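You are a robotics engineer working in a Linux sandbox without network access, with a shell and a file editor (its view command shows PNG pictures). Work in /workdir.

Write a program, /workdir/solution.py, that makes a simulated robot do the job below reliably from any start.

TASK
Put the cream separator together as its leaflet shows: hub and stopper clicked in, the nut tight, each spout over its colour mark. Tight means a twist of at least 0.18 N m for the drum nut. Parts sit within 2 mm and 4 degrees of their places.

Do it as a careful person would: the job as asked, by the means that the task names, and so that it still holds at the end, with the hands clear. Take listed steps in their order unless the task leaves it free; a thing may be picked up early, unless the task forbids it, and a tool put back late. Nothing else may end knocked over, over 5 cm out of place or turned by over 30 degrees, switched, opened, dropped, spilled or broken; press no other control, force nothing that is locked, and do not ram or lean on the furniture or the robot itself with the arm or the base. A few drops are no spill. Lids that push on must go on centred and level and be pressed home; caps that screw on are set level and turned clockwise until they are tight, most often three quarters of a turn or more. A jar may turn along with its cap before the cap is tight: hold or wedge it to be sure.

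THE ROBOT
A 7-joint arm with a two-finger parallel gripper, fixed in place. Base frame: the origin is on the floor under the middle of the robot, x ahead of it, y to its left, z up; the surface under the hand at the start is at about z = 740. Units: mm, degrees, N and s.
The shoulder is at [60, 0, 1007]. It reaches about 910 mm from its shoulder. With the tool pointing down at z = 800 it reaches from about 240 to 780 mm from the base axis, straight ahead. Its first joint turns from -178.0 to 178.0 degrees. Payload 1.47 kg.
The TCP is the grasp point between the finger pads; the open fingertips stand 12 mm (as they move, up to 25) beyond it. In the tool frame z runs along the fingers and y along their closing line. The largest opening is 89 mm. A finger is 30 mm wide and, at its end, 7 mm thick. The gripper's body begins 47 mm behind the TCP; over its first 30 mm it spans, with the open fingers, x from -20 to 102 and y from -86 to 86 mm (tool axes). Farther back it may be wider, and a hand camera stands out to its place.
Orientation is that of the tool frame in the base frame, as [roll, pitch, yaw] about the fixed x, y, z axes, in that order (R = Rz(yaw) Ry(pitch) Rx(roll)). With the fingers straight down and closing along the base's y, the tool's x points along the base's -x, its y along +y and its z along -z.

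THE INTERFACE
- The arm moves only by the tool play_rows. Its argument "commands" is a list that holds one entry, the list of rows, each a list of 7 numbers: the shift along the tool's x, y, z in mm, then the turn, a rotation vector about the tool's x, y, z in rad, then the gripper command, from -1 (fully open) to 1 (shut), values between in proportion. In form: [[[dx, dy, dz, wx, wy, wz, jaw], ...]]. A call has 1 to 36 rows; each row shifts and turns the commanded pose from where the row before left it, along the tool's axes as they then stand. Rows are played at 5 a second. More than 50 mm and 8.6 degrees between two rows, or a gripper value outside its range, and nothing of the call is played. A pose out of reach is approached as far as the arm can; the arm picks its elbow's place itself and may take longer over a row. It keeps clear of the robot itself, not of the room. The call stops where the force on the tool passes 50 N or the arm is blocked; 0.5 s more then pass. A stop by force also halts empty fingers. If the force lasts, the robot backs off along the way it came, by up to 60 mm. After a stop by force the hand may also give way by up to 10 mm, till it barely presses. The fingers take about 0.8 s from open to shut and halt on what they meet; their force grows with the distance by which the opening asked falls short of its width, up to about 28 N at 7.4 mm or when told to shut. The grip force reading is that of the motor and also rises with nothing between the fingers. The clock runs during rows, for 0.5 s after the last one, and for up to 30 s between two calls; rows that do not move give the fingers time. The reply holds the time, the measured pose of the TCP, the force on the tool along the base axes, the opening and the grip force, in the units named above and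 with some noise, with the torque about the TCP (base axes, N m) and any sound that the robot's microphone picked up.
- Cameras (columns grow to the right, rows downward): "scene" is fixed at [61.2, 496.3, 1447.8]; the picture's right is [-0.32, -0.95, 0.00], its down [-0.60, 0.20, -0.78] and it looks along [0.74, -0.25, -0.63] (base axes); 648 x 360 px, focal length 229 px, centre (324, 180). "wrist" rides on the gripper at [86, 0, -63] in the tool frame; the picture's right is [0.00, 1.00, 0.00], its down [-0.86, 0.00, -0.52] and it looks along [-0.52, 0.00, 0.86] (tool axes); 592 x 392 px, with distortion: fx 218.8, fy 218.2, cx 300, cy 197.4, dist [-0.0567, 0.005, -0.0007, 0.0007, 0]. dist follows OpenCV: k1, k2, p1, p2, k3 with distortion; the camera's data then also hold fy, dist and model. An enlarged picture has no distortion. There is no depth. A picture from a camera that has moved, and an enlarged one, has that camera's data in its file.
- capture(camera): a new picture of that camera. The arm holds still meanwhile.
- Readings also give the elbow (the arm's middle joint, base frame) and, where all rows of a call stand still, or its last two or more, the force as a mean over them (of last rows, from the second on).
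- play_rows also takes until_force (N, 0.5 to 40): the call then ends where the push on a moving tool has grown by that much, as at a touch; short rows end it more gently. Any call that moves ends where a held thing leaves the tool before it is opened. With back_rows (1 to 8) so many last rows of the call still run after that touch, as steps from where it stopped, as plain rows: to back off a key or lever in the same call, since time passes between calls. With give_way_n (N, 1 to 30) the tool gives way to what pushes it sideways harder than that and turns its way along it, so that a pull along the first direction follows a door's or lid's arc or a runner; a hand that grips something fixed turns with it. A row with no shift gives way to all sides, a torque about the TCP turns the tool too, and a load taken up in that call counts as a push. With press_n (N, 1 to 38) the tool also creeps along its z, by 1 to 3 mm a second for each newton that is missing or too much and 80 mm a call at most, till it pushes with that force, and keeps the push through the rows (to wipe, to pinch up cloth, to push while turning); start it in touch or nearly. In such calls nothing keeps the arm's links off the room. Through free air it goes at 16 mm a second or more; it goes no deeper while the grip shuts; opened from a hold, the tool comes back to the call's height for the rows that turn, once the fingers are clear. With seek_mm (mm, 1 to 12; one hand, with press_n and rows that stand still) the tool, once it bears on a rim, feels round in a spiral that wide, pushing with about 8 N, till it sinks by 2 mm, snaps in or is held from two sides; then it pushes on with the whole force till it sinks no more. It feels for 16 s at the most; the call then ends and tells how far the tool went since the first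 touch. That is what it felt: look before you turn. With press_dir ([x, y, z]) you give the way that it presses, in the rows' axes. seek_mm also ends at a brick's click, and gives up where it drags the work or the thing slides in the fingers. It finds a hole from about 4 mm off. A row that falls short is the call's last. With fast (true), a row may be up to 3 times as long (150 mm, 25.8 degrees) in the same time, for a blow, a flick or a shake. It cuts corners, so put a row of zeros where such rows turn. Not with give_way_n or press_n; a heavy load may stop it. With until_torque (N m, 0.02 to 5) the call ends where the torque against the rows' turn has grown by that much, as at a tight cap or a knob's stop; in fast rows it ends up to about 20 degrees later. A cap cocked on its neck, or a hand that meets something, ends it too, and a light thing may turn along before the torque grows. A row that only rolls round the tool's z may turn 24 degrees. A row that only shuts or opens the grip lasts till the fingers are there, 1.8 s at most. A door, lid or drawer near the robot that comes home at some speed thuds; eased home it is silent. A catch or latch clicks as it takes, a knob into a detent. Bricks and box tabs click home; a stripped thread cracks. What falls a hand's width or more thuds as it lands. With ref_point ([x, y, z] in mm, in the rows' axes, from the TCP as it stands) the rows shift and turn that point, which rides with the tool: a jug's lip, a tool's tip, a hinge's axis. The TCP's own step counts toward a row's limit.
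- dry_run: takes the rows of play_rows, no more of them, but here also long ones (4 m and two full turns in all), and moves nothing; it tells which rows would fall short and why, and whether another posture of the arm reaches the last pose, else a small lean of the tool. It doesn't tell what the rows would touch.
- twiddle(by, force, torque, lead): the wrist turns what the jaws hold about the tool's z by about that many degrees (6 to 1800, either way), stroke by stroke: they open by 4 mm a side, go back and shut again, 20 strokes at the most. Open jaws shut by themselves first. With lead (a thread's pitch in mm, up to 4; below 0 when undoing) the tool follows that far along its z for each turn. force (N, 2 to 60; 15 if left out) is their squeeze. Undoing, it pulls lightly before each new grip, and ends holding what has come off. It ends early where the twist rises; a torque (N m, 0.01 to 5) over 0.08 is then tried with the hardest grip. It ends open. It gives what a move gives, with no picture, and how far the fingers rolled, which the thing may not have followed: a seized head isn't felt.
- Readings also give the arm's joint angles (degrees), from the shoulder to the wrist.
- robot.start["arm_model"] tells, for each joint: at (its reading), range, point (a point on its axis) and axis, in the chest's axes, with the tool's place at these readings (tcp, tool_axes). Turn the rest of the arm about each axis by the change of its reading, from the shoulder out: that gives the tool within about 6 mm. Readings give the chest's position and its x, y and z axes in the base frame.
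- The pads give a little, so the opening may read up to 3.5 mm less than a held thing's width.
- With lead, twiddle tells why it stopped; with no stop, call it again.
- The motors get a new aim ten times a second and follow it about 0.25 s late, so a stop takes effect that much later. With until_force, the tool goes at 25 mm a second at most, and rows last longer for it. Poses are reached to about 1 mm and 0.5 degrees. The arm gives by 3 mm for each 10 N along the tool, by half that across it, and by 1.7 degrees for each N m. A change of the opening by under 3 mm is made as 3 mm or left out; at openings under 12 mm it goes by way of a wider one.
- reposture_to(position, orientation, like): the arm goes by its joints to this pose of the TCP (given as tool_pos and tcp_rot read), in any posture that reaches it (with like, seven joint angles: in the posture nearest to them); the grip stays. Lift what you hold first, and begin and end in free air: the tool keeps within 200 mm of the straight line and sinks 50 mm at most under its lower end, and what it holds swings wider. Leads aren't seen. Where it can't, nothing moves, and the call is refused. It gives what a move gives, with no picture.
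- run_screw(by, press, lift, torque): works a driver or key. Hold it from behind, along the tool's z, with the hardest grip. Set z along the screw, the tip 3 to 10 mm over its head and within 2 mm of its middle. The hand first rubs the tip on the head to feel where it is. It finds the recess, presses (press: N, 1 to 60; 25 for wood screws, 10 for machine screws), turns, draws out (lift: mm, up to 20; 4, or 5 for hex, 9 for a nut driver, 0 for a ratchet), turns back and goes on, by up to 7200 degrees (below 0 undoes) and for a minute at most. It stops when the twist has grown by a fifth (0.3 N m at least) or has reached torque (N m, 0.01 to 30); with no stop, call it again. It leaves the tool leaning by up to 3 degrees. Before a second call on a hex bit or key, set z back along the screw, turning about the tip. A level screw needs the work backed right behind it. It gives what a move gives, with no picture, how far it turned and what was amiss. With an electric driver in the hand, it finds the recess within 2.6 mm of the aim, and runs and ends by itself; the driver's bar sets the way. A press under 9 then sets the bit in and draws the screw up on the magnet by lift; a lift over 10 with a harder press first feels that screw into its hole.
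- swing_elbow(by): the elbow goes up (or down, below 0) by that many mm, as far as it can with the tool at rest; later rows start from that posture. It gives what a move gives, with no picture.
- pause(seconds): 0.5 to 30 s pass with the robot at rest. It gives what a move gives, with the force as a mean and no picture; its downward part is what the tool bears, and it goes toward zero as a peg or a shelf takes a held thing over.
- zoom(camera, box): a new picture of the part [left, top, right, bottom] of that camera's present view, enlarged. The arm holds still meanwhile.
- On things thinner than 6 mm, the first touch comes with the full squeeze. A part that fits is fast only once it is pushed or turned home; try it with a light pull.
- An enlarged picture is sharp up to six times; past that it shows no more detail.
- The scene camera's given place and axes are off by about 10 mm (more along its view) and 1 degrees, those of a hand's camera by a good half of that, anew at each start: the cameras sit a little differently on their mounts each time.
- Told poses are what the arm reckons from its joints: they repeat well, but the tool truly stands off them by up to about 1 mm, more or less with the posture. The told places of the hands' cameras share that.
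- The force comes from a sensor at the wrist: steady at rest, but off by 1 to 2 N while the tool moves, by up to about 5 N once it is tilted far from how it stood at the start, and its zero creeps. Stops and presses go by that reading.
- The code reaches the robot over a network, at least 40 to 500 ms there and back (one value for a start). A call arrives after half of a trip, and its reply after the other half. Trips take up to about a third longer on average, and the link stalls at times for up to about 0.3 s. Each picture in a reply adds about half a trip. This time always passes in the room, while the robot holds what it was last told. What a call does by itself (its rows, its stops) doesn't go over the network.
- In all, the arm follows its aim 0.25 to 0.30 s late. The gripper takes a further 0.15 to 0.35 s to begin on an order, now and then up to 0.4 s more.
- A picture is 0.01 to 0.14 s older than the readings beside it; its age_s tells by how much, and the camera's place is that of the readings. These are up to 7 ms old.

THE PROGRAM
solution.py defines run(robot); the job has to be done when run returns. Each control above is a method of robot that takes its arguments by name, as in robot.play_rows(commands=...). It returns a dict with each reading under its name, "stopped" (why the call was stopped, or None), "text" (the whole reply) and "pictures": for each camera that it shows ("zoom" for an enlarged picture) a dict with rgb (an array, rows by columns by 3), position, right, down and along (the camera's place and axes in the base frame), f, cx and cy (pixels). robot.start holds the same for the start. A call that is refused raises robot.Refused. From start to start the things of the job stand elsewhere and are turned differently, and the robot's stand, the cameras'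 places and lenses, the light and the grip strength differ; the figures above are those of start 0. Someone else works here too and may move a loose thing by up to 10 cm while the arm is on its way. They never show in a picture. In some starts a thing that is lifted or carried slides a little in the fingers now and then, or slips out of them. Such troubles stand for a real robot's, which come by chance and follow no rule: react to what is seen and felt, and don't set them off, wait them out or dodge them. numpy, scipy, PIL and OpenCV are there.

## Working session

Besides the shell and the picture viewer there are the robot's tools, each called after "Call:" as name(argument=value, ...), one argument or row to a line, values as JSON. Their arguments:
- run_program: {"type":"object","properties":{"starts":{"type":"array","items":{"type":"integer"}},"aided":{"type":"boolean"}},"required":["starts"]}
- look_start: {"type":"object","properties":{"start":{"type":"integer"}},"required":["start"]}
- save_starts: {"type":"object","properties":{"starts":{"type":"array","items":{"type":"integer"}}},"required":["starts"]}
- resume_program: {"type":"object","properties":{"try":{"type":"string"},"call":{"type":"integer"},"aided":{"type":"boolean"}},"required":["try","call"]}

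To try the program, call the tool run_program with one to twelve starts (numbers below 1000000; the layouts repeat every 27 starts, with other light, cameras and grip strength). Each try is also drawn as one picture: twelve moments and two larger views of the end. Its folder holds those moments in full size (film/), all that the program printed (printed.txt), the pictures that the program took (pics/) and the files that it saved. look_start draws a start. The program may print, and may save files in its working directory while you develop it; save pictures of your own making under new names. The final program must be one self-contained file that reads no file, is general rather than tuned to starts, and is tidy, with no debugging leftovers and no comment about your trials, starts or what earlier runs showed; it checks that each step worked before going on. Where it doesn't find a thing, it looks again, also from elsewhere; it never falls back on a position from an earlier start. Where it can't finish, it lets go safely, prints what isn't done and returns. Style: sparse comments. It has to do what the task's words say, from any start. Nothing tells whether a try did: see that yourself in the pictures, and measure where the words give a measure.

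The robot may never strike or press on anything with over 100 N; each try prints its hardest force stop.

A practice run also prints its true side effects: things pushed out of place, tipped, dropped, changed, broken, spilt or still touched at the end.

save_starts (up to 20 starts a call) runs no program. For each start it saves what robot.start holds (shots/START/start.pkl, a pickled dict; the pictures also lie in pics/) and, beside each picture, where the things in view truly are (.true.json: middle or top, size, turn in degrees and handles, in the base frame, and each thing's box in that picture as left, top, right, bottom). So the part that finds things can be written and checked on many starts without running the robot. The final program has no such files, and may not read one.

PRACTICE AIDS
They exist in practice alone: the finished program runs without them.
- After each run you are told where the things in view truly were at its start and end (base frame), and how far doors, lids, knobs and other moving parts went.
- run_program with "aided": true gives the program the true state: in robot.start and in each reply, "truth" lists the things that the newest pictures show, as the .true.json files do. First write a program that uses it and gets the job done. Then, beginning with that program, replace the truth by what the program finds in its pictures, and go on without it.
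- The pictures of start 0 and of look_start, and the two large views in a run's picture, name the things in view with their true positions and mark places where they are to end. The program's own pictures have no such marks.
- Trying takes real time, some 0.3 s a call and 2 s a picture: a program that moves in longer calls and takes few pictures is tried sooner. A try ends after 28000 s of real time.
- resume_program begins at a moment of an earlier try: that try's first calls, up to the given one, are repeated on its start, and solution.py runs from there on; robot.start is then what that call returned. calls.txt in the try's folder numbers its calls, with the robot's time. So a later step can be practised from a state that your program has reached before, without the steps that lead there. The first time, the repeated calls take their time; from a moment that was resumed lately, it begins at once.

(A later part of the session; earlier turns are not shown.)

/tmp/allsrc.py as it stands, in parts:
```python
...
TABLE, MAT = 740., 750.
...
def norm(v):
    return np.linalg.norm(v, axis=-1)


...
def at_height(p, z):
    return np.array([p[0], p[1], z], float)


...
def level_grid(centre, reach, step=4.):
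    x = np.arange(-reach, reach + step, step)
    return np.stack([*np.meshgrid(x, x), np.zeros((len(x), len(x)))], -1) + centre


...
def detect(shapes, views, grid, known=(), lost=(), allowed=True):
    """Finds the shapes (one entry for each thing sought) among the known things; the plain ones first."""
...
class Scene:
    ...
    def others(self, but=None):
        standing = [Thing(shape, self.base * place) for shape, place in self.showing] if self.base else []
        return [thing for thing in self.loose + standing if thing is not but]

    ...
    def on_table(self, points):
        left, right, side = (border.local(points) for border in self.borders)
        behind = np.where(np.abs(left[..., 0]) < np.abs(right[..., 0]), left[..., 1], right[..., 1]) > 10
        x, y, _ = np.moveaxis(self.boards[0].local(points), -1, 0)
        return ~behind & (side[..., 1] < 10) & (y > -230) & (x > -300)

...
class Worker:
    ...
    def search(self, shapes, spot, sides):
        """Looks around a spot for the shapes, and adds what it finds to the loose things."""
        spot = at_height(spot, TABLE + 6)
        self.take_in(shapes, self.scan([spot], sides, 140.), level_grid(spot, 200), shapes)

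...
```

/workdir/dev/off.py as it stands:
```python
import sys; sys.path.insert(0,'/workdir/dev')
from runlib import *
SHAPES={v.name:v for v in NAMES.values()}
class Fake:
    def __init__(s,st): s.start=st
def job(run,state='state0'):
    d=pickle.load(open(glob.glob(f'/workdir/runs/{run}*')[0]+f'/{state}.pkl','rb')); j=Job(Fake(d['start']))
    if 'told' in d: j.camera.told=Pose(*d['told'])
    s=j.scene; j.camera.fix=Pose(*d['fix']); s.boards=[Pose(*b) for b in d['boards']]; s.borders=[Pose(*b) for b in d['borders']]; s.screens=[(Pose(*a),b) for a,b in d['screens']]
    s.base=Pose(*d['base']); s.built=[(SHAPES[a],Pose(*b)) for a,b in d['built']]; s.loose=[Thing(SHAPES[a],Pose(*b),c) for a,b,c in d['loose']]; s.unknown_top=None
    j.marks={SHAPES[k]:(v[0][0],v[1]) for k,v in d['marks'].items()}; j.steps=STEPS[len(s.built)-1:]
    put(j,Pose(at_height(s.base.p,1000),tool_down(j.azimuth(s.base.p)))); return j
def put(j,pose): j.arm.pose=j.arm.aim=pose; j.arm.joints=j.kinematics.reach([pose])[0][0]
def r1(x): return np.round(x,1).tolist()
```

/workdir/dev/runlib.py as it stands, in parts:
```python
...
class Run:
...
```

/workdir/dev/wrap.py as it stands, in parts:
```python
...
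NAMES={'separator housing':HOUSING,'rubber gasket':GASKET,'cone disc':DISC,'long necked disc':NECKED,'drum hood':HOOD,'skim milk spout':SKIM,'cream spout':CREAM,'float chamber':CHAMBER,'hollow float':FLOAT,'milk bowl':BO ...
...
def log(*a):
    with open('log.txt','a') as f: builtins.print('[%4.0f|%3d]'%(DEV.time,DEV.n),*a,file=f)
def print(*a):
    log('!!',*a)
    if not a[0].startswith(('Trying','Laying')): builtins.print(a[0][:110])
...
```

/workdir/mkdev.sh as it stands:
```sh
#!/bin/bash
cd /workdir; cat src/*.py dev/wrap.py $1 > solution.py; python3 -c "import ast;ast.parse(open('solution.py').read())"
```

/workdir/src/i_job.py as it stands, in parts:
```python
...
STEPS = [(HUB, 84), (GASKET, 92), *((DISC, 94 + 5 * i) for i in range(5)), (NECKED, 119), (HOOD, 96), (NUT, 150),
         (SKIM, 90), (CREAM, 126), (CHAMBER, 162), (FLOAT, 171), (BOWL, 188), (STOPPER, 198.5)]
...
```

Call:
resume_program(
  try="068_start31",
  call=90,
  aided=true,
)

```text
start 31: the program ran to its end; ended at 408 s after 75 calls; force stops 0; side effects: none; picture: runs/069_start31/film.png
truly, at the start (base frame, mm): separator housing middle [540.0, 23.0, 790.0], turned -87.0 degrees; rubber gasket middle [435.0, 253.0, 760.0], turned -91.0 degrees; cone disc middle [530.0, 472.0, 756.0], turned 69.0 degrees; cone disc middle [524.0, 380.0, 759.0], turned -173.0 degrees; cone disc middle [535.0, 251.0, 767.0], turned -91.0 degrees; cone disc middle [534.0, 165.0, 767.0], turned -91.0 degrees; cone disc middle [380.0, 448.0, 755.0], turned -25.0 degrees; long necked disc middle [454.0, 304.0, 762.0], turned 29.0 degrees; drum hood middle [658.0, 259.0, 777.0], turned 170.0 degrees; skim milk spout middle [527.0, -178.0, 771.0], turned 37.0 degrees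; cream spout middle [467.0, -330.0, 771.0], turned -21.0 degrees; float chamber middle [683.0, 401.0, 766.0], turned 25.0 degrees; hollow float middle [715.0, -418.0, 758.0], turned -34.0 degrees; milk bowl middle [716.0, -263.0, 783.0], turned -10.0 degrees; drum hub middle [762.0, 136.0, 759.0], turned -6.0 degrees; drum nut middle [379.0, 149.0, 754.0], turned -37.0 degrees
truly, at the end (base frame, mm): separator housing middle [540.0, 23.0, 790.0], turned -87.0 degrees; rubber gasket middle [435.0, 253.0, 760.0], turned -91.0 degrees; cone disc middle [530.0, 472.0, 756.0], turned 69.0 degrees; cone disc middle [524.0, 380.0, 759.0], turned -173.0 degrees; cone disc middle [535.0, 251.0, 767.0], turned -91.0 degrees; cone disc middle [534.0, 165.0, 767.0], turned -91.0 degrees; cone disc middle [380.0, 448.0, 755.0], turned -25.0 degrees; long necked disc middle [454.0, 304.0, 762.0], turned 29.0 degrees; drum hood middle [619.0, 294.0, 777.0], turned 169.0 degrees; skim milk spout middle [527.0, -178.0, 771.0], turned 37.0 degrees; cream spout middle [467.0, -330.0, 771.0], turned -21.0 degrees; float chamber middle [683.0, 401.0, 766.0], turned 25.0 degrees; milk bowl middle [716.0, -263.0, 783.0], turned -10.0 degrees; drum hub middle [540.0, 23.0, 864.0], turned 66.0 degrees; drum nut middle [379.0, 149.0, 754.0], turned -37.0 degrees; milk stopper middle [607.0, -419.0, 760.0], turned 157.0 degrees
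Done: the nut bears 0.00 N m; farthest off the axis is the hub, by 0.0 mm.
```

```bash
cd /workdir && dev/lg 069_start31 | cut -c1-200 | head -50
```

```text
[7] again True hub [581.9,97.4,763.5] 0.58 ->0.70 err [-0.1,-0.6,-0.5] tilt 115.6/115
[7] search ['hub'] [('hub',[581.9,97.4,763.5],'0.58','err [-0.1,-0.6,-0.5] tilt 115.6/115')]
[7] plan hub None
[7] plan hub cost 22.4 w 9.8 lean 90 tool tilt 26 [571.6,107.0,815.5]
[11] confirm hub moved 0.4 0.68 err [0.1,-0.8,-0.3] tilt 115.1/115
[15] gripped w 10.1 reach 9 short -0.5
[17] held 0.82 shift [-0.1,0.3,-0.5] turn 0.5 err [-0.0,-0.6,0.4] tilt 115.2/115
[17] plan hub cost 3.8 w 18 lean 96 tool tilt 12 [605.7,197.9,779.6]
[22] laid [615.1,181.8,876.2] tool tilt 18
[22] plan hub cost 3.4 w 18 lean 96 tool tilt 12 [605.7,197.9,779.6]
[26] confirm hub moved 6.3 0.62 err [1.1,-1.7,-0.8] tilt 108.4/108
[26] plan hub cost 3.5 w 18 lean 90 tool tilt 18 [610.1,198.8,779.8]
[28] confirm hub moved 0.2 0.62 err [1.1,-1.7,-0.8] tilt 108.1/108
[32] gripped w 17.6 reach 14 short -0.1
[35] held 0.62 shift [0.2,-0.0,-0.2] turn 0.8 err [-0.2,-0.2,-1.2] tilt 0.9/0
[35] tower False 0.00 [540.3,22.1,739.4] err [0.3,-0.9,-0.5] tilt 0.0/0
[40] tower True 0.47 [540.5,22.1,739.4] err [0.5,-0.9,-0.5] tilt 0.0/0
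[40] gauge [(-47,40),(42,40)] err [0.3,-0.6,-0.5] 
[42] held 0.64 shift [-0.2,0.0,0.2] turn 0.3 err [-0.0,-0.0,-1.1] tilt 0.2/0
[42] tower False 0.00 [540.3,22.4,739.4] err [0.3,-0.6,-0.5] tilt 0.0/0
[44] held 0.63 shift [0.0,-0.0,-0.1] turn 0.1 err [-0.8,0.2,-0.6] tilt 0.1/0
[44] tower False 0.00 [540.3,22.4,739.4] err [0.3,-0.6,-0.5] tilt 0.0/0
[46] lowered True [[-0.3,0.5,0.9]] F [-0.7,1.1,0.6] w 17.6
[49] tower True 0.71 [539.8,22.5,739.4] err [-0.2,-0.5,-0.5] tilt 0.0/0
[49] inspect True 0.67 [-0.3,0.8,0.7] err [-0.2,0.1,-0.9] tilt 0.6/0 views 1
[55] touch 164.0 +2.4
[71] . play_rows 71 ['heard: snap'] [540.8,23.1,928.7] F [-7.2,0.5,20.0] w 0.0 
[73] == MOUNTED hub 84 call 73
[73] !! Done: the nut bears 0.00 N m; farthest off the axis is the hub,by 0.0 mm.
[75] end,real 301 s
```

```bash
cd /workdir && cat > /tmp/t.py <<'EOF'
from off import *
import re,sys
for name in sys.argv[1:]:
    r=Run(name); j=job(name); s=j.scene; log=open(r.dir+'/log.txt').read()
    a=int(re.search(r'\|\s*(\d+)\] register',log)[1]); vs=[r[n] for n in sorted(r.pics) if n>a][:18]
    s.loose=[]; t0=time.time(); l,rr=s.boards; g=level_grid(at_height((l.p+rr.p)/2,TABLE+6),620)
    f=detect([x for x,_ in STEPS],vs,g,s.others(),(),s.on_table(g))
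    T=[t for n in r.pics if a<n<a+45 for t in r.pics[n][2] or []]
    err=lambda t:min([norm(t.middle-np.array(x['centre'])) for x in T if NAMES.get(x['name']) is t.shape]+[99])
    print(name,'cast %.3f'%r.cam.cast,len(f),' '.join('%s %.2f(%.0f)'%(t.shape.name[:6],t.score,err(t)) for t in f),'%.0fs'%(time.time()-t0))
EOF
./py /tmp/t.py 068_start30 064_start49 068_start28 063_start19; ./mkdev.sh
```

```text
068_start30 cast -0.091 16 cream  0.84(27) milk b 0.75(1) skim m 0.81(28) float  0.77(2) hood 0.69(1) cone d 0.73(1) float 0.71(1) stoppe 0.63(99) long n 0.61(1) cone d 0.61(1) gasket 0.56(2) cone d 0.56(1) nut 0.57(2) cone d 0.49(1) cone d 0.47(1) hub 0.63(1) 33s
064_start49 cast -0.071 16 skim m 0.85(28) cream  0.85(28) float  0.83(1) milk b 0.65(1) hub 0.66(1) float 0.80(1) long n 0.78(1) hood 0.68(1) stoppe 0.67(99) cone d 0.72(1) cone d 0.68(1) cone d 0.66(1) gasket 0.58(1) cone d 0.55(1) nut 0.61(1) cone d 0.46(1) 26s
068_start28 cast 0.034 16 milk b 0.73(1) cream  0.76(28) skim m 0.74(28) float  0.67(2) stoppe 0.72(99) cone d 0.71(0) float 0.70(1) hood 0.57(1) gasket 0.60(0) long n 0.61(1) nut 0.67(0) cone d 0.57(0) cone d 0.57(1) cone d 0.47(1) cone d 0.44(2) hub 0.51(3) 36s
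063_start19 cast 0.069 16 cream  0.80(28) float  0.79(2) skim m 0.76(30) milk b 0.58(2) float 0.74(3) long n 0.67(2) cone d 0.67(2) cone d 0.64(2) cone d 0.61(2) stoppe 0.55(99) hood 0.53(2) gasket 0.54(2) hub 0.46(3) nut 0.61(2) cone d 0.52(2) cone d 0.51(2) 29s
```

Call:
run_program(
  starts=[46,47,48,51,52,53,57,58],
  aided=true,
)

```text
start 46: the program ran to its end; ended at 1433 s after 589 calls; force stops 0; side effects: none; picture: runs/070_start46/film.png
truly, at the start (base frame, mm): separator housing middle [446.0, 19.0, 790.0], turned -89.0 degrees; rubber gasket middle [318.0, 256.0, 760.0], turned -90.0 degrees; cone disc middle [355.0, 328.0, 759.0], turned 1.0 degrees; cone disc middle [419.0, 341.0, 767.0], turned -90.0 degrees; cone disc middle [418.0, 255.0, 767.0], turned -90.0 degrees; cone disc middle [417.0, 169.0, 767.0], turned -90.0 degrees; cone disc middle [263.0, 464.0, 754.0], turned -137.0 degrees; long necked disc middle [278.0, 343.0, 762.0], turned -172.0 degrees; drum hood middle [490.0, 304.0, 777.0], turned -98.0 degrees; skim milk spout middle [357.0, -183.0, 771.0], turned 46.0 degrees; cream spout middle [325.0, -342.0, 771.0], turned -12.0 degrees; float chamber middle [559.0, 431.0, 765.0], turned -94.0 degrees; hollow float middle [476.0, -429.0, 758.0], turned 47.0 degrees; milk bowl middle [583.0, -250.0, 783.0], turned 32.0 degrees; drum hub middle [648.0, 120.0, 760.0], turned 2.0 degrees; drum nut middle [282.0, 172.0, 756.0], turned 15.0 degrees
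truly, at the end (base frame, mm): separator housing middle [446.0, 19.0, 790.0], turned -89.0 degrees; skim milk spout middle [426.0, 38.0, 851.0], turned -134.0 degrees; cream spout middle [427.0, -1.0, 887.0], turned -45.0 degrees; float chamber middle [446.0, 18.0, 918.0], turned -154.0 degrees; milk bowl middle [446.0, 18.0, 961.0], turned 52.0 degrees; milk stopper middle [446.0, 18.0, 973.0], turned -67.0 degrees
Done: the nut bears 0.33 N m; farthest off the axis is the cream spout, by 1.4 mm.

start 47: the program ran to its end; ended at 1867 s after 812 calls; force stops 1, the hardest at 50 N; side effects: none; picture: runs/070_start47/film.png
truly, at the start (base frame, mm): separator housing middle [435.0, -27.0, 790.0], turned -88.0 degrees; rubber gasket middle [330.0, 200.0, 760.0], turned -91.0 degrees; cone disc middle [432.0, 370.0, 767.0], turned -90.0 degrees; cone disc middle [370.0, 290.0, 759.0], turned 76.0 degrees; cone disc middle [431.0, 198.0, 767.0], turned -90.0 degrees; cone disc middle [430.0, 112.0, 767.0], turned -90.0 degrees; cone disc middle [357.0, 150.0, 759.0], turned 133.0 degrees; long necked disc middle [265.0, 266.0, 758.0], turned -140.0 degrees; drum hood middle [541.0, 210.0, 777.0], turned -90.0 degrees; skim milk spout middle [350.0, -225.0, 771.0], turned 48.0 degrees; cream spout middle [323.0, -386.0, 771.0], turned -10.0 degrees; float chamber middle [601.0, 356.0, 765.0], turned 69.0 degrees; hollow float middle [473.0, -483.0, 754.0], turned 1.0 degrees; milk bowl middle [601.0, -207.0, 781.0], turned -90.0 degrees; drum hub middle [540.0, 115.0, 790.0], turned -90.0 degrees; drum nut middle [280.0, 64.0, 751.0], turned -168.0 degrees
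truly, at the end (base frame, mm): separator housing middle [435.0, -27.0, 790.0], turned -88.0 degrees; skim milk spout middle [414.0, -9.0, 851.0], turned -133.0 degrees; cream spout middle [416.0, -47.0, 887.0], turned -42.0 degrees; float chamber middle [434.0, -27.0, 918.0], turned 9.0 degrees; milk bowl middle [434.0, -26.0, 961.0], turned -64.0 degrees; milk stopper middle [434.0, -26.0, 973.0], turned -85.0 degrees; spout board middle [426.0, -306.0, 752.0], turned -90.0 degrees
Stopped: the spouts do not stay over their marks. Not done: the check of the spouts.

start 48: the program ran to its end; ended at 1958 s after 849 calls; force stops 0; side effects: none; picture: runs/070_start48/film.png
truly, at the start (base frame, mm): separator housing middle [406.0, 54.0, 790.0], turned -84.0 degrees; rubber gasket middle [379.0, 294.0, 760.0], turned -91.0 degrees; cone disc middle [480.0, 465.0, 767.0], turned -91.0 degrees; cone disc middle [355.0, 413.0, 759.0], turned 54.0 degrees; cone disc middle [478.0, 293.0, 767.0], turned -91.0 degrees; cone disc middle [549.0, 208.0, 759.0], turned 6.0 degrees; cone disc middle [374.0, 509.0, 757.0], turned 94.0 degrees; long necked disc middle [322.0, 272.0, 761.0], turned 82.0 degrees; drum hood middle [589.0, 305.0, 777.0], turned -91.0 degrees; skim milk spout middle [442.0, -200.0, 771.0], turned 101.0 degrees; cream spout middle [407.0, -387.0, 765.0], turned -2.0 degrees; float chamber middle [661.0, 416.0, 764.0], turned -171.0 degrees; hollow float middle [618.0, -366.0, 758.0], turned -154.0 degrees; milk bowl middle [631.0, -178.0, 783.0], turned -91.0 degrees; drum hub middle [619.0, 225.0, 770.0], turned 113.0 degrees; drum nut middle [391.0, 199.0, 756.0], turned -172.0 degrees
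truly, at the end (base frame, mm): separator housing middle [406.0, 54.0, 790.0], turned -84.0 degrees; skim milk spout middle [385.0, 73.0, 851.0], turned -131.0 degrees; cream spout middle [389.0, 33.0, 887.0], turned -40.0 degrees; float chamber middle [407.0, 54.0, 918.0], turned 87.0 degrees; milk bowl middle [406.0, 54.0, 961.0], turned -72.0 degrees; milk stopper middle [406.0, 54.0, 973.0], turned 58.0 degrees
Done: the nut bears 0.38 N m; farthest off the axis is the float chamber, by 1.1 mm.

start 51: the program ran to its end; ended at 1820 s after 706 calls; force stops 0; side effects: none; picture: runs/070_start51/film.png
truly, at the start (base frame, mm): separator housing middle [524.0, 121.0, 790.0], turned -86.0 degrees; rubber gasket middle [399.0, 347.0, 760.0], turned -89.0 degrees; cone disc middle [436.0, 540.0, 759.0], turned -78.0 degrees; cone disc middle [528.0, 381.0, 759.0], turned 48.0 degrees; cone disc middle [455.0, 335.0, 763.0], turned -84.0 degrees; cone disc middle [502.0, 263.0, 767.0], turned -89.0 degrees; cone disc middle [362.0, 529.0, 759.0], turned -164.0 degrees; long necked disc middle [335.0, 344.0, 758.0], turned -149.0 degrees; drum hood middle [644.0, 368.0, 777.0], turned -33.0 degrees; skim milk spout middle [464.0, -77.0, 771.0], turned 40.0 degrees; cream spout middle [413.0, -232.0, 771.0], turned -18.0 degrees; float chamber middle [605.0, 567.0, 765.0], turned 28.0 degrees; hollow float middle [672.0, -310.0, 757.0], turned -175.0 degrees; milk bowl middle [603.0, -139.0, 783.0], turned -98.0 degrees; drum hub middle [610.0, 276.0, 770.0], turned -167.0 degrees; drum nut middle [344.0, 258.0, 753.0], turned -59.0 degrees
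truly, at the end (base frame, mm): separator housing middle [524.0, 121.0, 790.0], turned -86.0 degrees; skim milk spout middle [504.0, 140.0, 851.0], turned -132.0 degrees; cream spout middle [507.0, 100.0, 887.0], turned -40.0 degrees; float chamber middle [524.0, 121.0, 918.0], turned -91.0 degrees; milk bowl middle [524.0, 121.0, 961.0], turned -58.0 degrees; milk stopper middle [524.0, 121.0, 973.0], turned -79.0 degrees
Done: the nut bears 0.33 N m; farthest off the axis is the stopper, by 0.8 mm.

start 52: the program ran to its end; ended at 1485 s after 628 calls; force stops 0; side effects: none; picture: runs/070_start52/film.png
truly, at the start (base frame, mm): separator housing middle [408.0, -72.0, 790.0], turned -91.0 degrees; rubber gasket middle [335.0, 147.0, 760.0], turned -90.0 degrees; cone disc middle [421.0, 354.0, 759.0], turned 159.0 degrees; cone disc middle [435.0, 233.0, 767.0], turned -90.0 degrees; cone disc middle [435.0, 147.0, 767.0], turned -90.0 degrees; cone disc middle [435.0, 61.0, 767.0], turned -90.0 degrees; cone disc middle [279.0, 358.0, 754.0], turned 145.0 degrees; long necked disc middle [334.0, 276.0, 762.0], turned 154.0 degrees; drum hood middle [597.0, 168.0, 777.0], turned -154.0 degrees; skim milk spout middle [388.0, -274.0, 771.0], turned 85.0 degrees; cream spout middle [401.0, -545.0, 771.0], turned 2.0 degrees; float chamber middle [618.0, 357.0, 762.0], turned 125.0 degrees; hollow float middle [565.0, -485.0, 758.0], turned 168.0 degrees; milk bowl middle [585.0, -318.0, 783.0], turned -93.0 degrees; drum hub middle [603.0, 102.0, 765.0], turned 73.0 degrees; drum nut middle [335.0, 62.0, 756.0], turned -90.0 degrees
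truly, at the end (base frame, mm): separator housing middle [408.0, -72.0, 790.0], turned -91.0 degrees; skim milk spout middle [388.0, -53.0, 851.0], turned -136.0 degrees; cream spout middle [389.0, -92.0, 887.0], turned -45.0 degrees; float chamber middle [408.0, -72.0, 918.0], turned 149.0 degrees; milk bowl middle [407.0, -72.0, 961.0], turned -71.0 degrees; milk stopper middle [407.0, -72.0, 973.0], turned -78.0 degrees
Done: the nut bears 0.33 N m; farthest off the axis is the skim milk spout, by 1.4 mm.

start 53: the program ran to its end; ended at 1856 s after 778 calls; force stops 1, the hardest at 50 N; side effects: none; picture: runs/070_start53/film.png
truly, at the start (base frame, mm): separator housing middle [371.0, 322.0, 790.0], turned -45.0 degrees; rubber gasket middle [113.0, 400.0, 760.0], turned -45.0 degrees; cone disc middle [64.0, 593.0, 767.0], turned -45.0 degrees; cone disc middle [124.0, 532.0, 767.0], turned -45.0 degrees; cone disc middle [226.0, 497.0, 759.0], turned 74.0 degrees; cone disc middle [245.0, 409.0, 767.0], turned -45.0 degrees; cone disc middle [36.0, 520.0, 759.0], turned -32.0 degrees; long necked disc middle [60.0, 422.0, 762.0], turned 85.0 degrees; drum hood middle [318.0, 599.0, 774.0], turned -44.0 degrees; skim milk spout middle [453.0, 130.0, 771.0], turned 91.0 degrees; cream spout middle [592.0, -98.0, 766.0], turned 69.0 degrees; float chamber middle [171.0, 717.0, 763.0], turned 29.0 degrees; hollow float middle [718.0, 114.0, 758.0], turned -47.0 degrees; milk bowl middle [662.0, 262.0, 782.0], turned -156.0 degrees; drum hub middle [449.0, 514.0, 759.0], turned 27.0 degrees; drum nut middle [207.0, 337.0, 756.0], turned -109.0 degrees
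truly, at the end (base frame, mm): separator housing middle [371.0, 322.0, 790.0], turned -45.0 degrees; skim milk spout middle [343.0, 322.0, 851.0], turned -90.0 degrees; cream spout middle [371.0, 295.0, 887.0], turned 0.0 degrees; float chamber middle [371.0, 322.0, 918.0], turned -32.0 degrees; milk bowl middle [371.0, 322.0, 961.0], turned -137.0 degrees; milk stopper middle [371.0, 322.0, 973.0], turned 108.0 degrees
Done: the nut bears 0.33 N m; farthest off the axis is the cream spout, by 0.6 mm.

start 57: the program ran to its end; ended at 1637 s after 711 calls; force stops 1, the hardest at 50 N; side effects: none; picture: runs/070_start57/film.png
truly, at the start (base frame, mm): separator housing middle [421.0, 381.0, 790.0], turned 50.0 degrees; rubber gasket middle [153.0, 451.0, 760.0], turned -46.0 degrees; cone disc middle [143.0, 652.0, 759.0], turned -82.0 degrees; cone disc middle [2.0, 546.0, 759.0], turned -64.0 degrees; cone disc middle [194.0, 540.0, 759.0], turned 116.0 degrees; cone disc middle [285.0, 458.0, 767.0], turned -46.0 degrees; cone disc middle [26.0, 627.0, 757.0], turned 42.0 degrees; long necked disc middle [250.0, 596.0, 762.0], turned 121.0 degrees; drum hood middle [341.0, 640.0, 777.0], turned -142.0 degrees; skim milk spout middle [493.0, 155.0, 771.0], turned 94.0 degrees; cream spout middle [589.0, 23.0, 771.0], turned 36.0 degrees; float chamber middle [277.0, 727.0, 765.0], turned -137.0 degrees; hollow float middle [822.0, 174.0, 756.0], turned -10.0 degrees; milk bowl middle [665.0, 291.0, 783.0], turned 49.0 degrees; drum hub middle [396.0, 576.0, 764.0], turned 73.0 degrees; drum nut middle [235.0, 323.0, 746.0], turned -16.0 degrees
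truly, at the end (base frame, mm): separator housing middle [421.0, 381.0, 790.0], turned 50.0 degrees; skim milk spout middle [424.0, 353.0, 851.0], turned 5.0 degrees; cream spout middle [450.0, 384.0, 887.0], turned 95.0 degrees; float chamber middle [421.0, 381.0, 918.0], turned -158.0 degrees; milk bowl middle [422.0, 381.0, 961.0], turned 48.0 degrees; milk stopper middle [422.0, 381.0, 973.0], turned -19.0 degrees
Done: the nut bears 0.34 N m; farthest off the axis is the skim milk spout, by 1.4 mm.

start 58: the program ran to its end; ended at 1749 s after 783 calls; force stops 0; side effects: none; picture: runs/070_start58/film.png
truly, at the start (base frame, mm): separator housing middle [540.0, 23.0, 790.0], turned -87.0 degrees; rubber gasket middle [435.0, 253.0, 760.0], turned -91.0 degrees; cone disc middle [530.0, 472.0, 756.0], turned 69.0 degrees; cone disc middle [524.0, 380.0, 759.0], turned -173.0 degrees; cone disc middle [535.0, 251.0, 767.0], turned -91.0 degrees; cone disc middle [534.0, 165.0, 767.0], turned -91.0 degrees; cone disc middle [380.0, 448.0, 755.0], turned -25.0 degrees; long necked disc middle [454.0, 304.0, 762.0], turned 29.0 degrees; drum hood middle [658.0, 259.0, 777.0], turned 170.0 degrees; skim milk spout middle [527.0, -178.0, 771.0], turned 37.0 degrees; cream spout middle [467.0, -330.0, 771.0], turned -21.0 degrees; float chamber middle [683.0, 401.0, 766.0], turned 25.0 degrees; hollow float middle [715.0, -418.0, 758.0], turned -34.0 degrees; milk bowl middle [716.0, -263.0, 783.0], turned -10.0 degrees; drum hub middle [762.0, 136.0, 759.0], turned -6.0 degrees; drum nut middle [379.0, 149.0, 754.0], turned -37.0 degrees
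truly, at the end (base frame, mm): separator housing middle [540.0, 23.0, 790.0], turned -87.0 degrees; skim milk spout middle [520.0, 42.0, 851.0], turned -131.0 degrees; cream spout middle [522.0, 3.0, 887.0], turned -42.0 degrees; float chamber middle [541.0, 23.0, 918.0], turned -14.0 degrees; milk bowl middle [541.0, 24.0, 961.0], turned 11.0 degrees; milk stopper middle [541.0, 24.0, 973.0], turned -112.0 degrees
Done: the nut bears 0.35 N m; farthest off the axis is the milk bowl, by 0.7 mm.
```

```bash
cd /workdir; N=22 W=150 dev/sm 070_start46 070_start47 070_start48 070_start51 070_start52 070_start53 070_start57 070_start58 | grep -v "tower False"; dev/lg 070_start47 | grep "gauge\|nudge\|MOUNTED\|!!\|chute\|turned\|mark" | tail -48 | cut -c1-190
```

```text
## 070_start46 mounted 16
[150] pinched [3.5,0.2,0.0]
[587] !! Done: the nut bears 0.33 N m; farthest off the axis is the cream spout,by 1.4 mm.
[589] end,real 2284 s
## 070_start47 mounted 16
[123] . play_rows 123 stopped in row 1: the force on the tool passed its limit at 50 N (the ['heard: snap'] [437.5,-26.6,928.5] F [-0.8,-0.1,0.3] w 0.
[163] pinched [1.7,-1.6,0.0]
[426] twist 0.04 False
[476] twist 0.04 False
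[810] !! Stopped: the spouts do not stay over their marks. Not done: the check of the spouts.
[812] end,real 2853 s
## 070_start48 mounted 16
[113] lowered False [[-0.2,-0.6,15.2],[0.0,-0.7,15.1],[0.6,0.3,15.9],[-2.2,1.4,17.3],[2.4,-0.8,17.1]] F [-0.2,-0.5,-1.7] w 17.6
[137] lowered False [[-0.1,-0.0,14.8],[0.3,-2.5,15.8],[-0.3,3.4,17.1],[-3.4,-1.3,17.2],[3.5,1.1,17.3],[2.4,-2.1,17.0],[-2.4,2.4,17.2]] F [0.1,0.0,-1.4
[197] pinched [-1.9,-3.4,0.0]
[207] pinched [-1.1,-1.1,-0.0]
[266] !! Trying again: the fingers did not get round the cone disc.
[273] search ['cone disc'] [('cone disc',[355.9,413.1,759.0],'0.54','err [0.9,0.1,-0.0] tilt 0.0/0'),('cone disc',[374.7,508.7,756.3],'0.38','err [0.7
[847] !! Done: the nut bears 0.38 N m; farthest off the axis is the float chamber,by 1.1 mm.
[849] end,real 2724 s
## 070_start51 mounted 16
[135] laid [585.5,275.6,830.1] tool tilt 8
[704] !! Done: the nut bears 0.33 N m; farthest off the axis is the stopper,by 0.8 mm.
[706] end,real 2555 s
## 070_start52 mounted 16
[626] !! Done: the nut bears 0.33 N m; farthest off the axis is the skim milk spout,by 1.4 mm.
[628] end,real 2295 s
## 070_start53 mounted 16
[119] . play_rows 119 stopped in row 1: the force on the tool passed its limit at 50 N (the ['heard: snap'] [372.5,323.8,928.8] F [-0.7,-0.1,1.1] w 0.
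[230] . play_rows 230 stopped in row 11: the held thing left the tool; the commanded pose is [] [354.1,367.0,956.3] F [0.1,0.4,0.4] w 36.3 
[232] !! Trying again: the cone disc slipped out of the fingers.
[245] inspect False 0.64 [-0.9,0.3,-3.3] err [0.4,-0.0,0.1] tilt 0.3/0 views 2
[249] search_tower cone disc []
[249] !! Trying again: the cone disc does not sit right.
[255] search ['cone disc'] [('cone disc',[36.9,519.0,759.0],'0.46','err [0.9,-1.0,-0.0] tilt 0.0/0'),('cone disc',[371.7,592.5,749.7],'0.61','err [0.7
[259] confirm FAILED 0.02 err [-53.8,-33.8,8.0] tilt 0.0/0
[259] !! Trying again: the cone disc is not where it was.
[266] search ['cone disc'] [('cone disc',[371.7,592.5,749.7],'0.61','err [0.7,-0.5,0.7] tilt 177.8/180'),('cone disc',[91.6,554.2,759.0],'0.54','err [
[305] laid [286.0,492.3,833.8] tool tilt 8
[305] plan cone disc None
[317] . play_rows 317 stopped in row 1: the held thing left the tool; the commanded pose is [] [206.6,557.6,812.3] F [-1.4,0.8,0.0] w 37.8 
[319] !! Trying again: the cone disc slipped out of the fingers.
[326] search ['cone disc'] [('cone disc',[235.0,523.5,759.0],'0.80','err [0.0,-0.5,0.0] tilt 180.0/180')]
[326] plan cone disc None
[342] laid [175.9,588.0,775.8] tool tilt 63
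[350] search ['cone disc'] [('cone disc',[193.3,578.6,759.0],'0.43','err [0.3,-0.4,0.0] tilt 0.0/0')]
[471] lowered False [[-0.4,-0.0,12.8],[1.2,0.6,13.8],[-0.4,-0.7,12.2],[0.7,-0.4,12.7],[-0.9,0.6,12.6]] F [-1.2,-0.2,0.0] w 33.9
## 070_start57 mounted 16
[80] plan hub None
[95] laid [335.1,539.5,840.4] tool tilt 9
[149] . play_rows 149 stopped in row 1: the force on the tool passed its limit at 50 N (the ['heard: snap'] [421.8,383.1,928.5] F [0.0,0.2,0.2] w 0.0 
[189] pinched [-0.6,2.0,0.0]
[709] !! Done: the nut bears 0.34 N m; farthest off the axis is the skim milk spout,by 1.4 mm.
[711] end,real 2466 s
## 070_start58 mounted 16
[154] pinched [-2.2,-3.1,0.0]
[306] . play_rows 306 stopped in row 8: the held thing left the tool; the commanded pose is ['heard: thud'] [625.9,138.7,888.7] F [-0.2,0.3,0.2] w 0.0
[308] !! Trying again: the hood slipped out of the fingers.
[315] search ['hood'] [('hood',[646.9,168.5,776.1],'0.64','err [1.9,-0.5,-0.9] tilt 0.7/0')]
[319] confirm FAILED 0.04 err [-22.5,-61.1,-0.9] tilt 16.7/0
[319] !! Trying again: the hood is not where it was.
[326] search ['hood'] [('hood',[668.5,231.2,775.8],'0.57','err [1.5,0.2,-1.2] tilt 0.3/0')]
[425] twist 0.05 False
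[672] . play_rows 672 stopped in row 5: the held thing left the tool; the commanded pose is [] [700.4,-181.3,871.6] F [-0.4,0.1,0.2] w 0.0 
[674] !! Trying again: the milk bowl slipped out of the fingers.
[681] search ['milk bowl'] [('milk bowl',[703.1,-237.7,782.4],'0.60','err [1.1,0.3,-0.6] tilt 0.2/0')]
[705] plan stopper None
[721] laid [473.0,-292.0,833.9] tool tilt 1
[781] !! Done: the nut bears 0.35 N m; farthest off the axis is the milk bowl,by 0.7 mm.
[783] end,real 2723 s
[692] mark 227.0 rel 45.0
[697] gauge [(-131,39),(138,39)] err [-0.9,0.0,-1.6] skim mi -0.4-0.3 cream s -0.6-0.3 float c -0.7-0.5 milk bo +0.1-0.1 stopper +0.1+0.0
[697] chute skim milk spout +3.0 err [0.0,0.8,-1.7] tilt 0.0/0 yaw 1.3
[697] chute cream spout +7.5 err [0.8,1.2,-1.7] tilt 0.0/0 yaw -0.5
[704] turned 90.0 +3.0 tool tilt 70
[704] mark 137.3 rel -44.7
[704] mark 227.0 rel 45.0
[710] gauge [(139,39),(-131,39)] err [-0.2,0.7,-1.6] skim mi -1.0-0.4 cream s -1.7-0.2 float c -1.8-0.4 milk bo -1.1+0.1 stopper -1.2+0.0
[710] chute skim milk spout +1.0 err [-0.4,1.0,-1.7] tilt 0.0/0 yaw 1.3
[710] chute cream spout +6.0 err [-0.4,1.5,-1.7] tilt 0.0/0 yaw -0.0
[717] turned 126.0 +6.0 tool tilt 70
[717] mark 137.3 rel -44.7
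[717] mark 227.0 rel 45.0
[723] gauge [(-131,39),(138,39)] err [-0.3,0.3,-1.6] skim mi -0.7-0.2 cream s -0.7+1.2 float c -0.9+1.2 milk bo -0.2+1.6 stopper -0.3+1.6
[723] chute skim milk spout +1.0 err [-0.2,0.8,-1.7] tilt 0.0/0 yaw 1.3
[723] chute cream spout +2.0 err [0.5,1.1,-1.7] tilt 0.0/0 yaw 1.0
[732] turned 126.0 +2.0 tool tilt 70
[732] mark 137.3 rel -44.7
[732] mark 227.0 rel 45.0
[738] gauge [(-131,39),(138,39)] err [-0.4,0.6,-1.6] skim mi -0.7-0.5 cream s -0.5+0.9 float c -0.7+0.9 milk bo -0.3+1.3 stopper -0.4+1.5
[738] chute skim milk spout +1.0 err [-0.1,0.9,-1.7] tilt 0.0/0 yaw 1.3
[738] chute cream spout +2.0 err [0.7,1.0,-1.7] tilt 0.0/0 yaw 1.0
[747] turned 126.0 +2.0 tool tilt 70
[747] mark 137.3 rel -44.7
[747] mark 227.0 rel 45.0
[753] gauge [(-131,39),(138,39)] err [-0.2,0.7,-1.6] skim mi -0.8-0.4 cream s -0.8+1.2 float c -0.9+0.9 milk bo -0.5+1.2 stopper -0.5+1.4
[753] chute skim milk spout +1.0 err [-0.1,1.0,-1.7] tilt 0.0/0 yaw 1.3
[753] chute cream spout +2.0 err [0.6,1.4,-1.7] tilt 0.0/0 yaw 1.0
[761] turned 126.0 +2.0 tool tilt 70
[761] mark 137.3 rel -44.7
[761] mark 227.0 rel 45.0
[767] gauge [(-131,39),(138,39)] err [0.1,0.8,-1.6] t skim mi -1.1-0.7 cream s -1.3+1.1 float c -1.3+0.7 milk bo -0.9+1.0 stopper -1.0+1.2
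[767] chute skim milk spout +1.0 err [-0.0,0.8,-1.7] tilt 0.0/0 yaw 1.3
[767] chute cream spout +2.0 err [0.5,1.4,-1.7] tilt 0.0/0 yaw 1.0
[780] turned 126.0 +2.0 tool tilt 70
[780] mark 137.3 rel -44.7
[780] mark 227.0 rel 45.0
[786] gauge [(-131,39),(138,39)] err [-0.3,0.7,-1.6] skim mi -0.6-0.6 cream s -0.4+1.1 float c -0.6+0.9 milk bo -0.3+1.1 stopper -0.3+1.2
[786] chute skim milk spout +1.0 err [0.1,0.9,-1.7] tilt 0.0/0 yaw 1.3
[786] chute cream spout +2.0 err [0.9,1.3,-1.7] tilt 0.0/0 yaw 1.0
[795] turned 126.0 +2.0 tool tilt 70
[795] mark 137.3 rel -44.7
[795] mark 227.0 rel 45.0
[801] gauge [(-131,39),(138,39)] err [-0.2,0.7,-1.6] skim mi -0.7-0.5 cream s -0.7+1.1 float c -0.9+0.9 milk bo -0.6+1.1 stopper -0.6+1.3
[801] chute skim milk spout +1.0 err [0.0,0.9,-1.7] tilt 0.0/0 yaw 1.3
[801] chute cream spout +2.0 err [0.8,1.4,-1.7] tilt 0.0/0 yaw 1.0
[810] turned 126.0 +2.0 tool tilt 70
[810] !! Stopped: the spouts do not stay over their marks. Not done: the check of the spouts.
```

```bash
cd /workdir && dev/lg 070_start48 76 175 | cut -c1-230 | grep -v "^\[ *7[0-9]\] [a-z ]* \[" | head -50; echo; dev/lg 070_start53 455 520 | cut -c1-200 | head -30; echo;  dev/lg 070_start47 395 520 | cut -c1-220 | head -50
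```

```text
[76] again True cone disc [549.0,207.6,759.0] 0.42 ->0.72 err [0.0,-0.4,-0.0] tilt 0.0/0
[78] again True cone disc [374.7,508.7,756.3] 0.38 ->0.75 err [0.7,-0.3,-0.7] tilt 20.9/20
[78] survey; boards [([490.0,335.4],-90.7),([558.1,-218.7],-91.0)] screens [[14.9,271.7],[-6.3,216.8],[321.4,-1.6]]
[78] plan hub cost 4.3 w 18 lean 96 tool tilt 12 [614.1,237.8,778.7]
[82] confirm hub moved 0.2 0.56 err [0.5,-0.4,-1.1] tilt 107.7/108
[86] gripped w 17.6 reach 14 short -0.4
[90] held 0.61 shift [0.7,0.0,-0.3] turn 2.0 err [-0.1,-0.3,0.6] tilt 2.1/0
[90] tower False 0.00 [405.7,53.5,738.7] err [-0.3,-0.5,-1.2] tilt 0.0/0
[94] tower True 0.52 [405.6,53.5,738.7] err [-0.4,-0.5,-1.2] tilt 0.0/0
[94] gauge [(51,39),(-38,40)] err [-0.4,-0.6,-1.2] 
[96] held 0.62 shift [-0.3,0.0,0.3] turn 0.8 err [-0.1,-0.7,-0.1] tilt 0.8/2
[96] tower False 0.00 [405.6,53.4,738.7] err [-0.4,-0.6,-1.2] tilt 0.0/0
[98] held 0.60 shift [0.2,0.1,-0.2] turn 0.4 err [-0.5,-0.2,0.0] tilt 0.7/1
[98] tower False 0.00 [405.6,53.4,738.7] err [-0.4,-0.6,-1.2] tilt 0.0/0
[113] lowered False [[-0.2,-0.6,15.2],[0.0,-0.7,15.1],[0.6,0.3,15.9],[-2.2,1.4,17.3],[2.4,-0.8,17.1]] F [-0.2,-0.5,-1.7] w 17.6
[116] held 0.58 shift [-0.1,-0.1,0.2] turn 0.0 err [0.0,-0.6,0.2] tilt 0.4/2
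[116] tower False 0.00 [405.6,53.4,738.7] err [-0.4,-0.6,-1.2] tilt 0.0/0
[137] lowered False [[-0.1,-0.0,14.8],[0.3,-2.5,15.8],[-0.3,3.4,17.1],[-3.4,-1.3,17.2],[3.5,1.1,17.3],[2.4,-2.1,17.0],[-2.4,2.4,17.2]] F [0.
[140] held 0.59 shift [-0.0,0.0,0.0] turn 0.3 err [-0.1,0.1,0.1] tilt 0.1/2
[140] tower False 0.00 [405.6,53.4,738.7] err [-0.4,-0.6,-1.2] tilt 0.0/0
[142] lowered True [[-0.1,0.3,2.0]] F [-0.6,-0.3,0.1] w 17.6
[145] tower True 0.53 [405.8,53.6,738.7] err [-0.2,-0.4,-1.2] tilt 0.0/0
[148] tower True 0.74 [405.8,53.3,738.7] err [-0.2,-0.7,-1.2] tilt 0.0/0
[148] inspect True 0.66 [0.1,-0.6,2.7] err [-0.1,-0.2,0.4] tilt 0.1/0 views 2
[154] touch 164.0 +2.6
[166] . play_rows 166 ['heard: snap'] [406.8,52.5,928.5] F [-3.9,0.6,11.0] w 0.0 
[168] == MOUNTED hub 84 call 168
[168] plan gasket cost 1.8 w 8.8 lean 0 tool tilt 1 [406.5,294.0,781.4]
[171] confirm gasket moved 0.6 0.88 err [0.4,-0.1,-1.3] tilt 0.1/0
[175] gripped w 8.8 reach 3 short 1.6

[456] held 0.71 shift [-0.0,-0.0,-0.0] turn 0.7 err [-0.4,-2.0,-1.5] tilt 0.6/0
[456] tower True 0.58 [371.8,321.7,739.5] err [0.8,-0.3,-0.4] tilt 0.0/0
[471] lowered False [[-0.4,-0.0,12.8],[1.2,0.6,13.8],[-0.4,-0.7,12.2],[0.7,-0.4,12.7],[-0.9,0.6,12.6]] F [-1.2,-0.2,0.0] w 33.9
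[474] held 0.72 shift [0.0,-0.0,-0.1] turn 2.1 err [-0.4,-1.9,-1.6] tilt 2.2/3
[474] tower True 0.59 [371.9,321.4,739.5] err [0.9,-0.6,-0.4] tilt 0.0/0
[482] lowered True [[0.2,-0.4,12.5],[1.2,2.1,13.4],[-1.3,-1.2,8.5]] F [-1.7,0.1,1.1] w 33.9
[485] tower True 0.53 [371.7,321.5,739.5] err [0.7,-0.5,-0.4] tilt 0.0/0
[485] inspect True 0.72 [-1.0,-1.6,7.2] err [-0.3,-2.0,-2.3] tilt 0.2/0 views 1
[493] . twiddle 493 ['fingers rolled: 1010.0','strokes: 7'] [370.9,322.2,920.2] F [0.3,-0.1,0.3] w 51.1 
[494] . twiddle 494 ['fingers rolled: 900.0','strokes: 6'] [371.1,322.1,916.9] F [0.4,-0.2,0.3] w 51.1 
[495] . twiddle 495 the twist at the wrist rose to the torque asked for ['fingers rolled: 119.0','strokes: 3'] [370.9,322.4,917.4] F [0.2,-0

[426] twist 0.04 False
[427] . twiddle 427 the twist at the wrist rose to the torque asked for ['fingers rolled: 340.0','strokes: 4'] [434.9,-26.1,914.3] F [0.0,0.
[476] twist 0.04 False
[477] . twiddle 477 the twist at the wrist rose to the torque asked for ['fingers rolled: 62.0','strokes: 3'] [434.7,-26.7,915.1] F [0.1,0.1
[488] twist 0.36 True
[495] tower True 0.55 [434.0,-26.1,738.3] err [-1.0,0.9,-1.6] tilt 0.0/0
[495] gauge [(47,39),(-41,39)] err [-1.0,1.1,-1.6] hood +0.0+0.4
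[501] touch 162.0 +1.7
[502] == MOUNTED nut 150 call 502
[508] tower True 0.50 [434.5,-26.2,738.3] err [-0.5,0.8,-1.6] tilt 0.0/0
[508] gauge [(123,39),(-131,29)] err [-0.4,1.1,-1.6] hood -0.2+0.4
[508] mark 137.3 rel -44.7
[508] plan skim milk spout cost 9.1 w 4.6 lean 24 tool tilt 24 [279.3,-228.0,801.1]
[512] confirm skim milk spout moved 0.6 0.77 err [0.2,0.9,-0.9] tilt 0.1/0 yaw 0.0
[516] gripped w 4.8 reach 12 short -0.2
[517] mark 137.3 rel -44.7
[519] held 0.68 shift [-1.3,0.4,-0.9] turn 2.0 err [0.2,1.1,-1.4] tilt 1.8/2 yaw 0.7
[519] tower True 0.48 [434.6,-26.2,738.3] err [-0.4,0.8,-1.6] tilt 0.0/0
```

```bash
cd /workdir && for d in runs/06[1-8]* runs/070*; do if grep -q "MOUNTED nut" $d/log.txt 2>/dev/null && grep -q register $d/log.txt; then echo -n "${d#runs/} z"; grep " camera " $d/log.txt | tail -1 | sed 's/.*err \[[^,]*,[^,]*,\([^]]*\)\].*/\1/' | tr '\n' ' '; grep "touch" $d/log.txt | awk '{printf "%d:%s ", $(NF-1), $NF}'; echo; fi; done | cut -c1-190; dev/lg 070_start47 340 430 | cut -c1-220 | grep -v "tower True" | tail -22
```

```text
061_start11 z -0.8 164:+2.1 112:-0.0 117:+1.2 122:+0.5 127:-0.1 132:+0.3 143:+0.7 162:+1.0 268:+1.4 
061_start15 z -0.7 164:+2.0 112:+1.1 117:+0.7 122:+0.7 127:+0.1 132:+0.8 143:+1.0 162:+0.9 268:+1.6 
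061_start5 z -0.6 164:+1.7 112:+0.0 117:+0.6 122:+0.4 127:+0.0 132:+0.5 143:+0.5 162:+0.7 268:+1.1 
061_start6 z -1.0 164:+2.1 112:+0.9 117:+1.1 122:+1.1 127:-0.0 132:+1.0 143:+1.3 162:+0.9 268:+1.5 
061_start7 z -1.0 164:+2.5 112:+0.7 117:+1.4 122:+1.5 127:+0.6 132:+1.7 143:+1.3 162:+1.4 268:+2.2 
061_start8 z -0.6 164:+1.9 112:+0.3 117:+1.2 122:-0.0 127:+1.0 132:+0.8 143:+0.6 162:+0.7 268:+1.3 
063_start16 z -1.2 164:+2.4 112:+1.8 117:+1.6 122:+1.3 127:+1.1 132:+1.1 143:+1.8 162:+1.4 268:+2.1 
063_start17 z -0.5 164:+1.6 112:+1.1 117:+0.7 122:+0.5 127:+0.3 132:+0.8 143:+0.6 162:+0.8 
063_start19 z -0.8 164:+1.5 112:+0.2 117:-0.3 122:-0.6 127:-1.4 132:+0.3 143:-0.1 162:+0.6 268:+1.3 
063_start21 z -0.6 164:+1.9 112:+1.0 117:+0.8 122:-0.1 127:+0.8 132:+0.2 143:+1.1 162:+1.0 268:+1.5 
063_start22 z -1.2 164:+2.0 112:+0.3 117:+1.2 122:+0.3 127:+0.7 132:+1.2 143:+0.8 162:+1.2 268:+1.7 
063_start24 z -1.1 164:+2.6 112:+1.6 117:+1.4 122:+0.3 127:+1.8 132:+1.5 143:+1.6 162:+1.4 268:+2.0 
063_start25 z -0.7 164:+2.5 112:+1.3 117:+0.2 122:+0.2 127:-4.1 127:-3.7 127:+1.2 132:+1.4 143:+1.1 162:+1.4 268:+1.9 
064_start17 z -0.5 164:+1.7 112:+0.6 117:+0.8 122:+0.1 127:+15.4 127:+0.6 132:+0.7 143:+1.0 162:+0.6 268:+1.2 
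064_start26 z -1.1 164:+2.7 112:+1.8 117:+1.7 122:+1.3 127:+1.1 132:+0.9 143:+1.1 162:+1.4 268:+2.3 
064_start32 z -0.0 164:+1.9 112:+0.7 117:+0.8 122:+1.0 127:-0.2 132:-0.1 143:+0.1 162:+0.7 268:+1.4 
064_start37 z -0.7 164:+2.4 112:+0.3 117:+1.5 122:+1.2 127:+0.5 132:+0.9 143:+1.1 162:+1.1 268:+1.9 
064_start43 z -1.1 164:+2.7 112:+1.2 117:+1.3 122:+1.7 127:+0.7 132:+0.7 143:+1.8 162:+1.8 268:+2.3 
064_start49 z -0.7 164:+2.2 112:+1.0 117:+0.9 122:+1.1 127:+1.3 132:+0.0 143:+1.4 162:+1.2 268:+1.8 
064_start50 z -0.4 164:+1.6 112:+0.7 117:+0.7 122:+0.5 127:-0.0 132:-0.2 143:+0.1 162:+0.5 268:+1.1 
065_start27 z -0.6 164:+2.3 112:+1.2 117:+1.2 122:+1.1 127:+1.2 132:+0.9 143:-0.1 162:+1.2 268:+1.6 
065_start33 z -0.8 164:+2.1 112:+0.8 117:+0.3 122:+0.9 127:+1.3 132:+1.1 143:+1.2 162:+0.9 268:+1.5 
065_start34 z -0.4 164:+1.8 112:+0.0 117:+0.0 122:+0.1 127:+0.5 132:+0.1 143:+0.6 162:+0.9 268:+1.2 
065_start35 z -0.9 164:+1.9 112:+0.5 117:+0.6 122:+0.6 127:+1.0 132:+1.2 143:+0.7 162:+1.1 268:+1.6 
065_start38 z -0.4 164:+1.8 112:+0.2 117:+1.0 122:+0.1 127:+0.8 132:-0.6 143:+1.1 162:+0.9 268:+1.5 
065_start40 z 0.3 164:+2.2 112:+0.3 117:+0.6 122:+0.8 127:-0.0 132:+1.2 143:+1.2 162:+1.0 268:+1.5 
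065_start44 z -0.6 164:+2.0 112:+0.9 117:+1.0 122:+0.6 127:+0.0 132:+1.0 143:+0.8 162:+0.9 268:+1.5 
065_start45 z -1.1 164:+2.5 112:+1.7 117:+0.9 122:+0.6 127:+1.4 132:+1.8 143:+1.2 162:+1.3 268:+1.8 
068_start28 z -0.6 164:+1.8 112:-0.9 117:-0.7 122:+0.4 127:+0.2 132:-0.5 143:+0.4 162:+0.3 268:+0.8 
068_start29 z -0.2 164:+1.8 112:+0.6 117:+0.9 122:+0.6 127:+0.8 132:+0.9 143:-0.5 162:+0.7 268:+1.1 
068_start36 z -0.9 164:+2.4 112:+1.2 117:+0.6 122:+0.9 127:+0.8 132:+0.6 143:+1.0 162:+1.1 268:+1.9 
068_start39 z -0.6 164:+2.0 112:+1.2 117:+0.8 122:+0.5 127:+0.5 132:+0.2 143:+0.9 162:+0.8 268:+1.3 
068_start41 z -0.0 164:+2.0 112:+1.1 117:+0.7 122:+0.0 127:+0.7 132:+1.0 143:-0.4 162:+0.8 268:+1.4 
070_start46 z -0.6 164:+2.0 112:+1.1 117:+1.2 122:+0.9 127:+1.1 132:+1.0 143:+0.9 162:+1.3 268:+1.8 
070_start47 z -1.6 164:+3.0 112:+0.7 117:+2.1 117:+2.1 117:+1.2 122:+0.8 127:+2.2 127:+1.0 132:+1.3 143:+1.4 162:+1.7 268:+2.3 
070_start48 z -1.2 164:+2.6 112:+0.8 117:+0.9 122:+1.2 127:+1.5 132:+1.9 143:+0.5 162:+1.6 268:+2.3 
070_start51 z -0.0 164:+1.5 112:+0.6 117:+0.4 122:+0.5 127:+0.7 132:+0.5 143:+0.8 162:+0.6 268:+1.2 
070_start52 z -0.6 164:+1.4 112:+0.1 117:-0.8 122:+0.7 127:-0.5 132:+0.4 143:+0.3 162:+0.4 268:+0.9 
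070_start53 z -0.4 164:+2.0 112:+1.1 117:+0.4 122:+0.6 127:-4.5 127:+1.1 132:-0.0 143:+1.1 162:+0.9 268:+1.5 
070_start57 z -1.2 164:+2.5 112:+1.6 117:+0.9 122:+0.3 127:+1.6 132:+0.3 143:+1.3 162:+1.4 268:+2.2 
070_start58 z -0.5 164:+2.2 112:+0.8 117:+0.8 122:+0.3 127:+0.4 132:+1.1 143:+0.1 162:+0.9 268:+1.9 
[342] lowered True [[0.7,-0.2,3.4],[0.8,-0.3,3.7],[-1.5,0.1,0.1]] F [-1.4,-0.3,0.5] w 61.6
[345] inspect True 0.82 [-1.0,0.1,-0.0] err [-0.8,1.1,-1.7] tilt 0.0/0 views 1
[350] gauge [(48,39),(-41,39)] err [-0.9,1.1,-1.6] hood -0.6+0.0
[350] == MOUNTED hood 96 call 350
[350] plan nut cost 13.9 w 34 lean 36 tool tilt 25 [283.0,57.6,775.6]
[354] confirm nut moved 1.0 0.60 err [-0.4,1.4,-0.5] tilt 20.1/20
[358] gripped w 33.6 reach 5 short 0.2
[361] held 0.69 shift [-1.5,0.2,1.8] turn 1.3 err [-0.4,1.4,-3.3] tilt 1.4/1
[363] held 0.78 shift [-0.0,0.0,-0.0] turn 0.3 err [-0.1,1.7,-3.4] tilt 0.4/1
[365] lowered True [[0.3,0.7,7.5]] F [-0.3,0.5,0.6] w 33.6
[368] inspect True 0.85 [0.8,-0.5,6.8] err [0.3,0.5,-4.0] tilt 5.3/0 views 1
[376] . twiddle 376 ['fingers rolled: 998.0','strokes: 7'] [434.5,-26.5,916.5] F [0.1,0.1,-0.2] w 50.8 
[377] . twiddle 377 the twist at the wrist rose to the torque asked for ['fingers rolled: 497.0','strokes: 7'] [434.9,-26.1,914.1] F [0.0,0.
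[426] twist 0.04 False
[427] . twiddle 427 the twist at the wrist rose to the torque asked for ['fingers rolled: 340.0','strokes: 4'] [434.9,-26.1,914.3] F [0.0,0.
```

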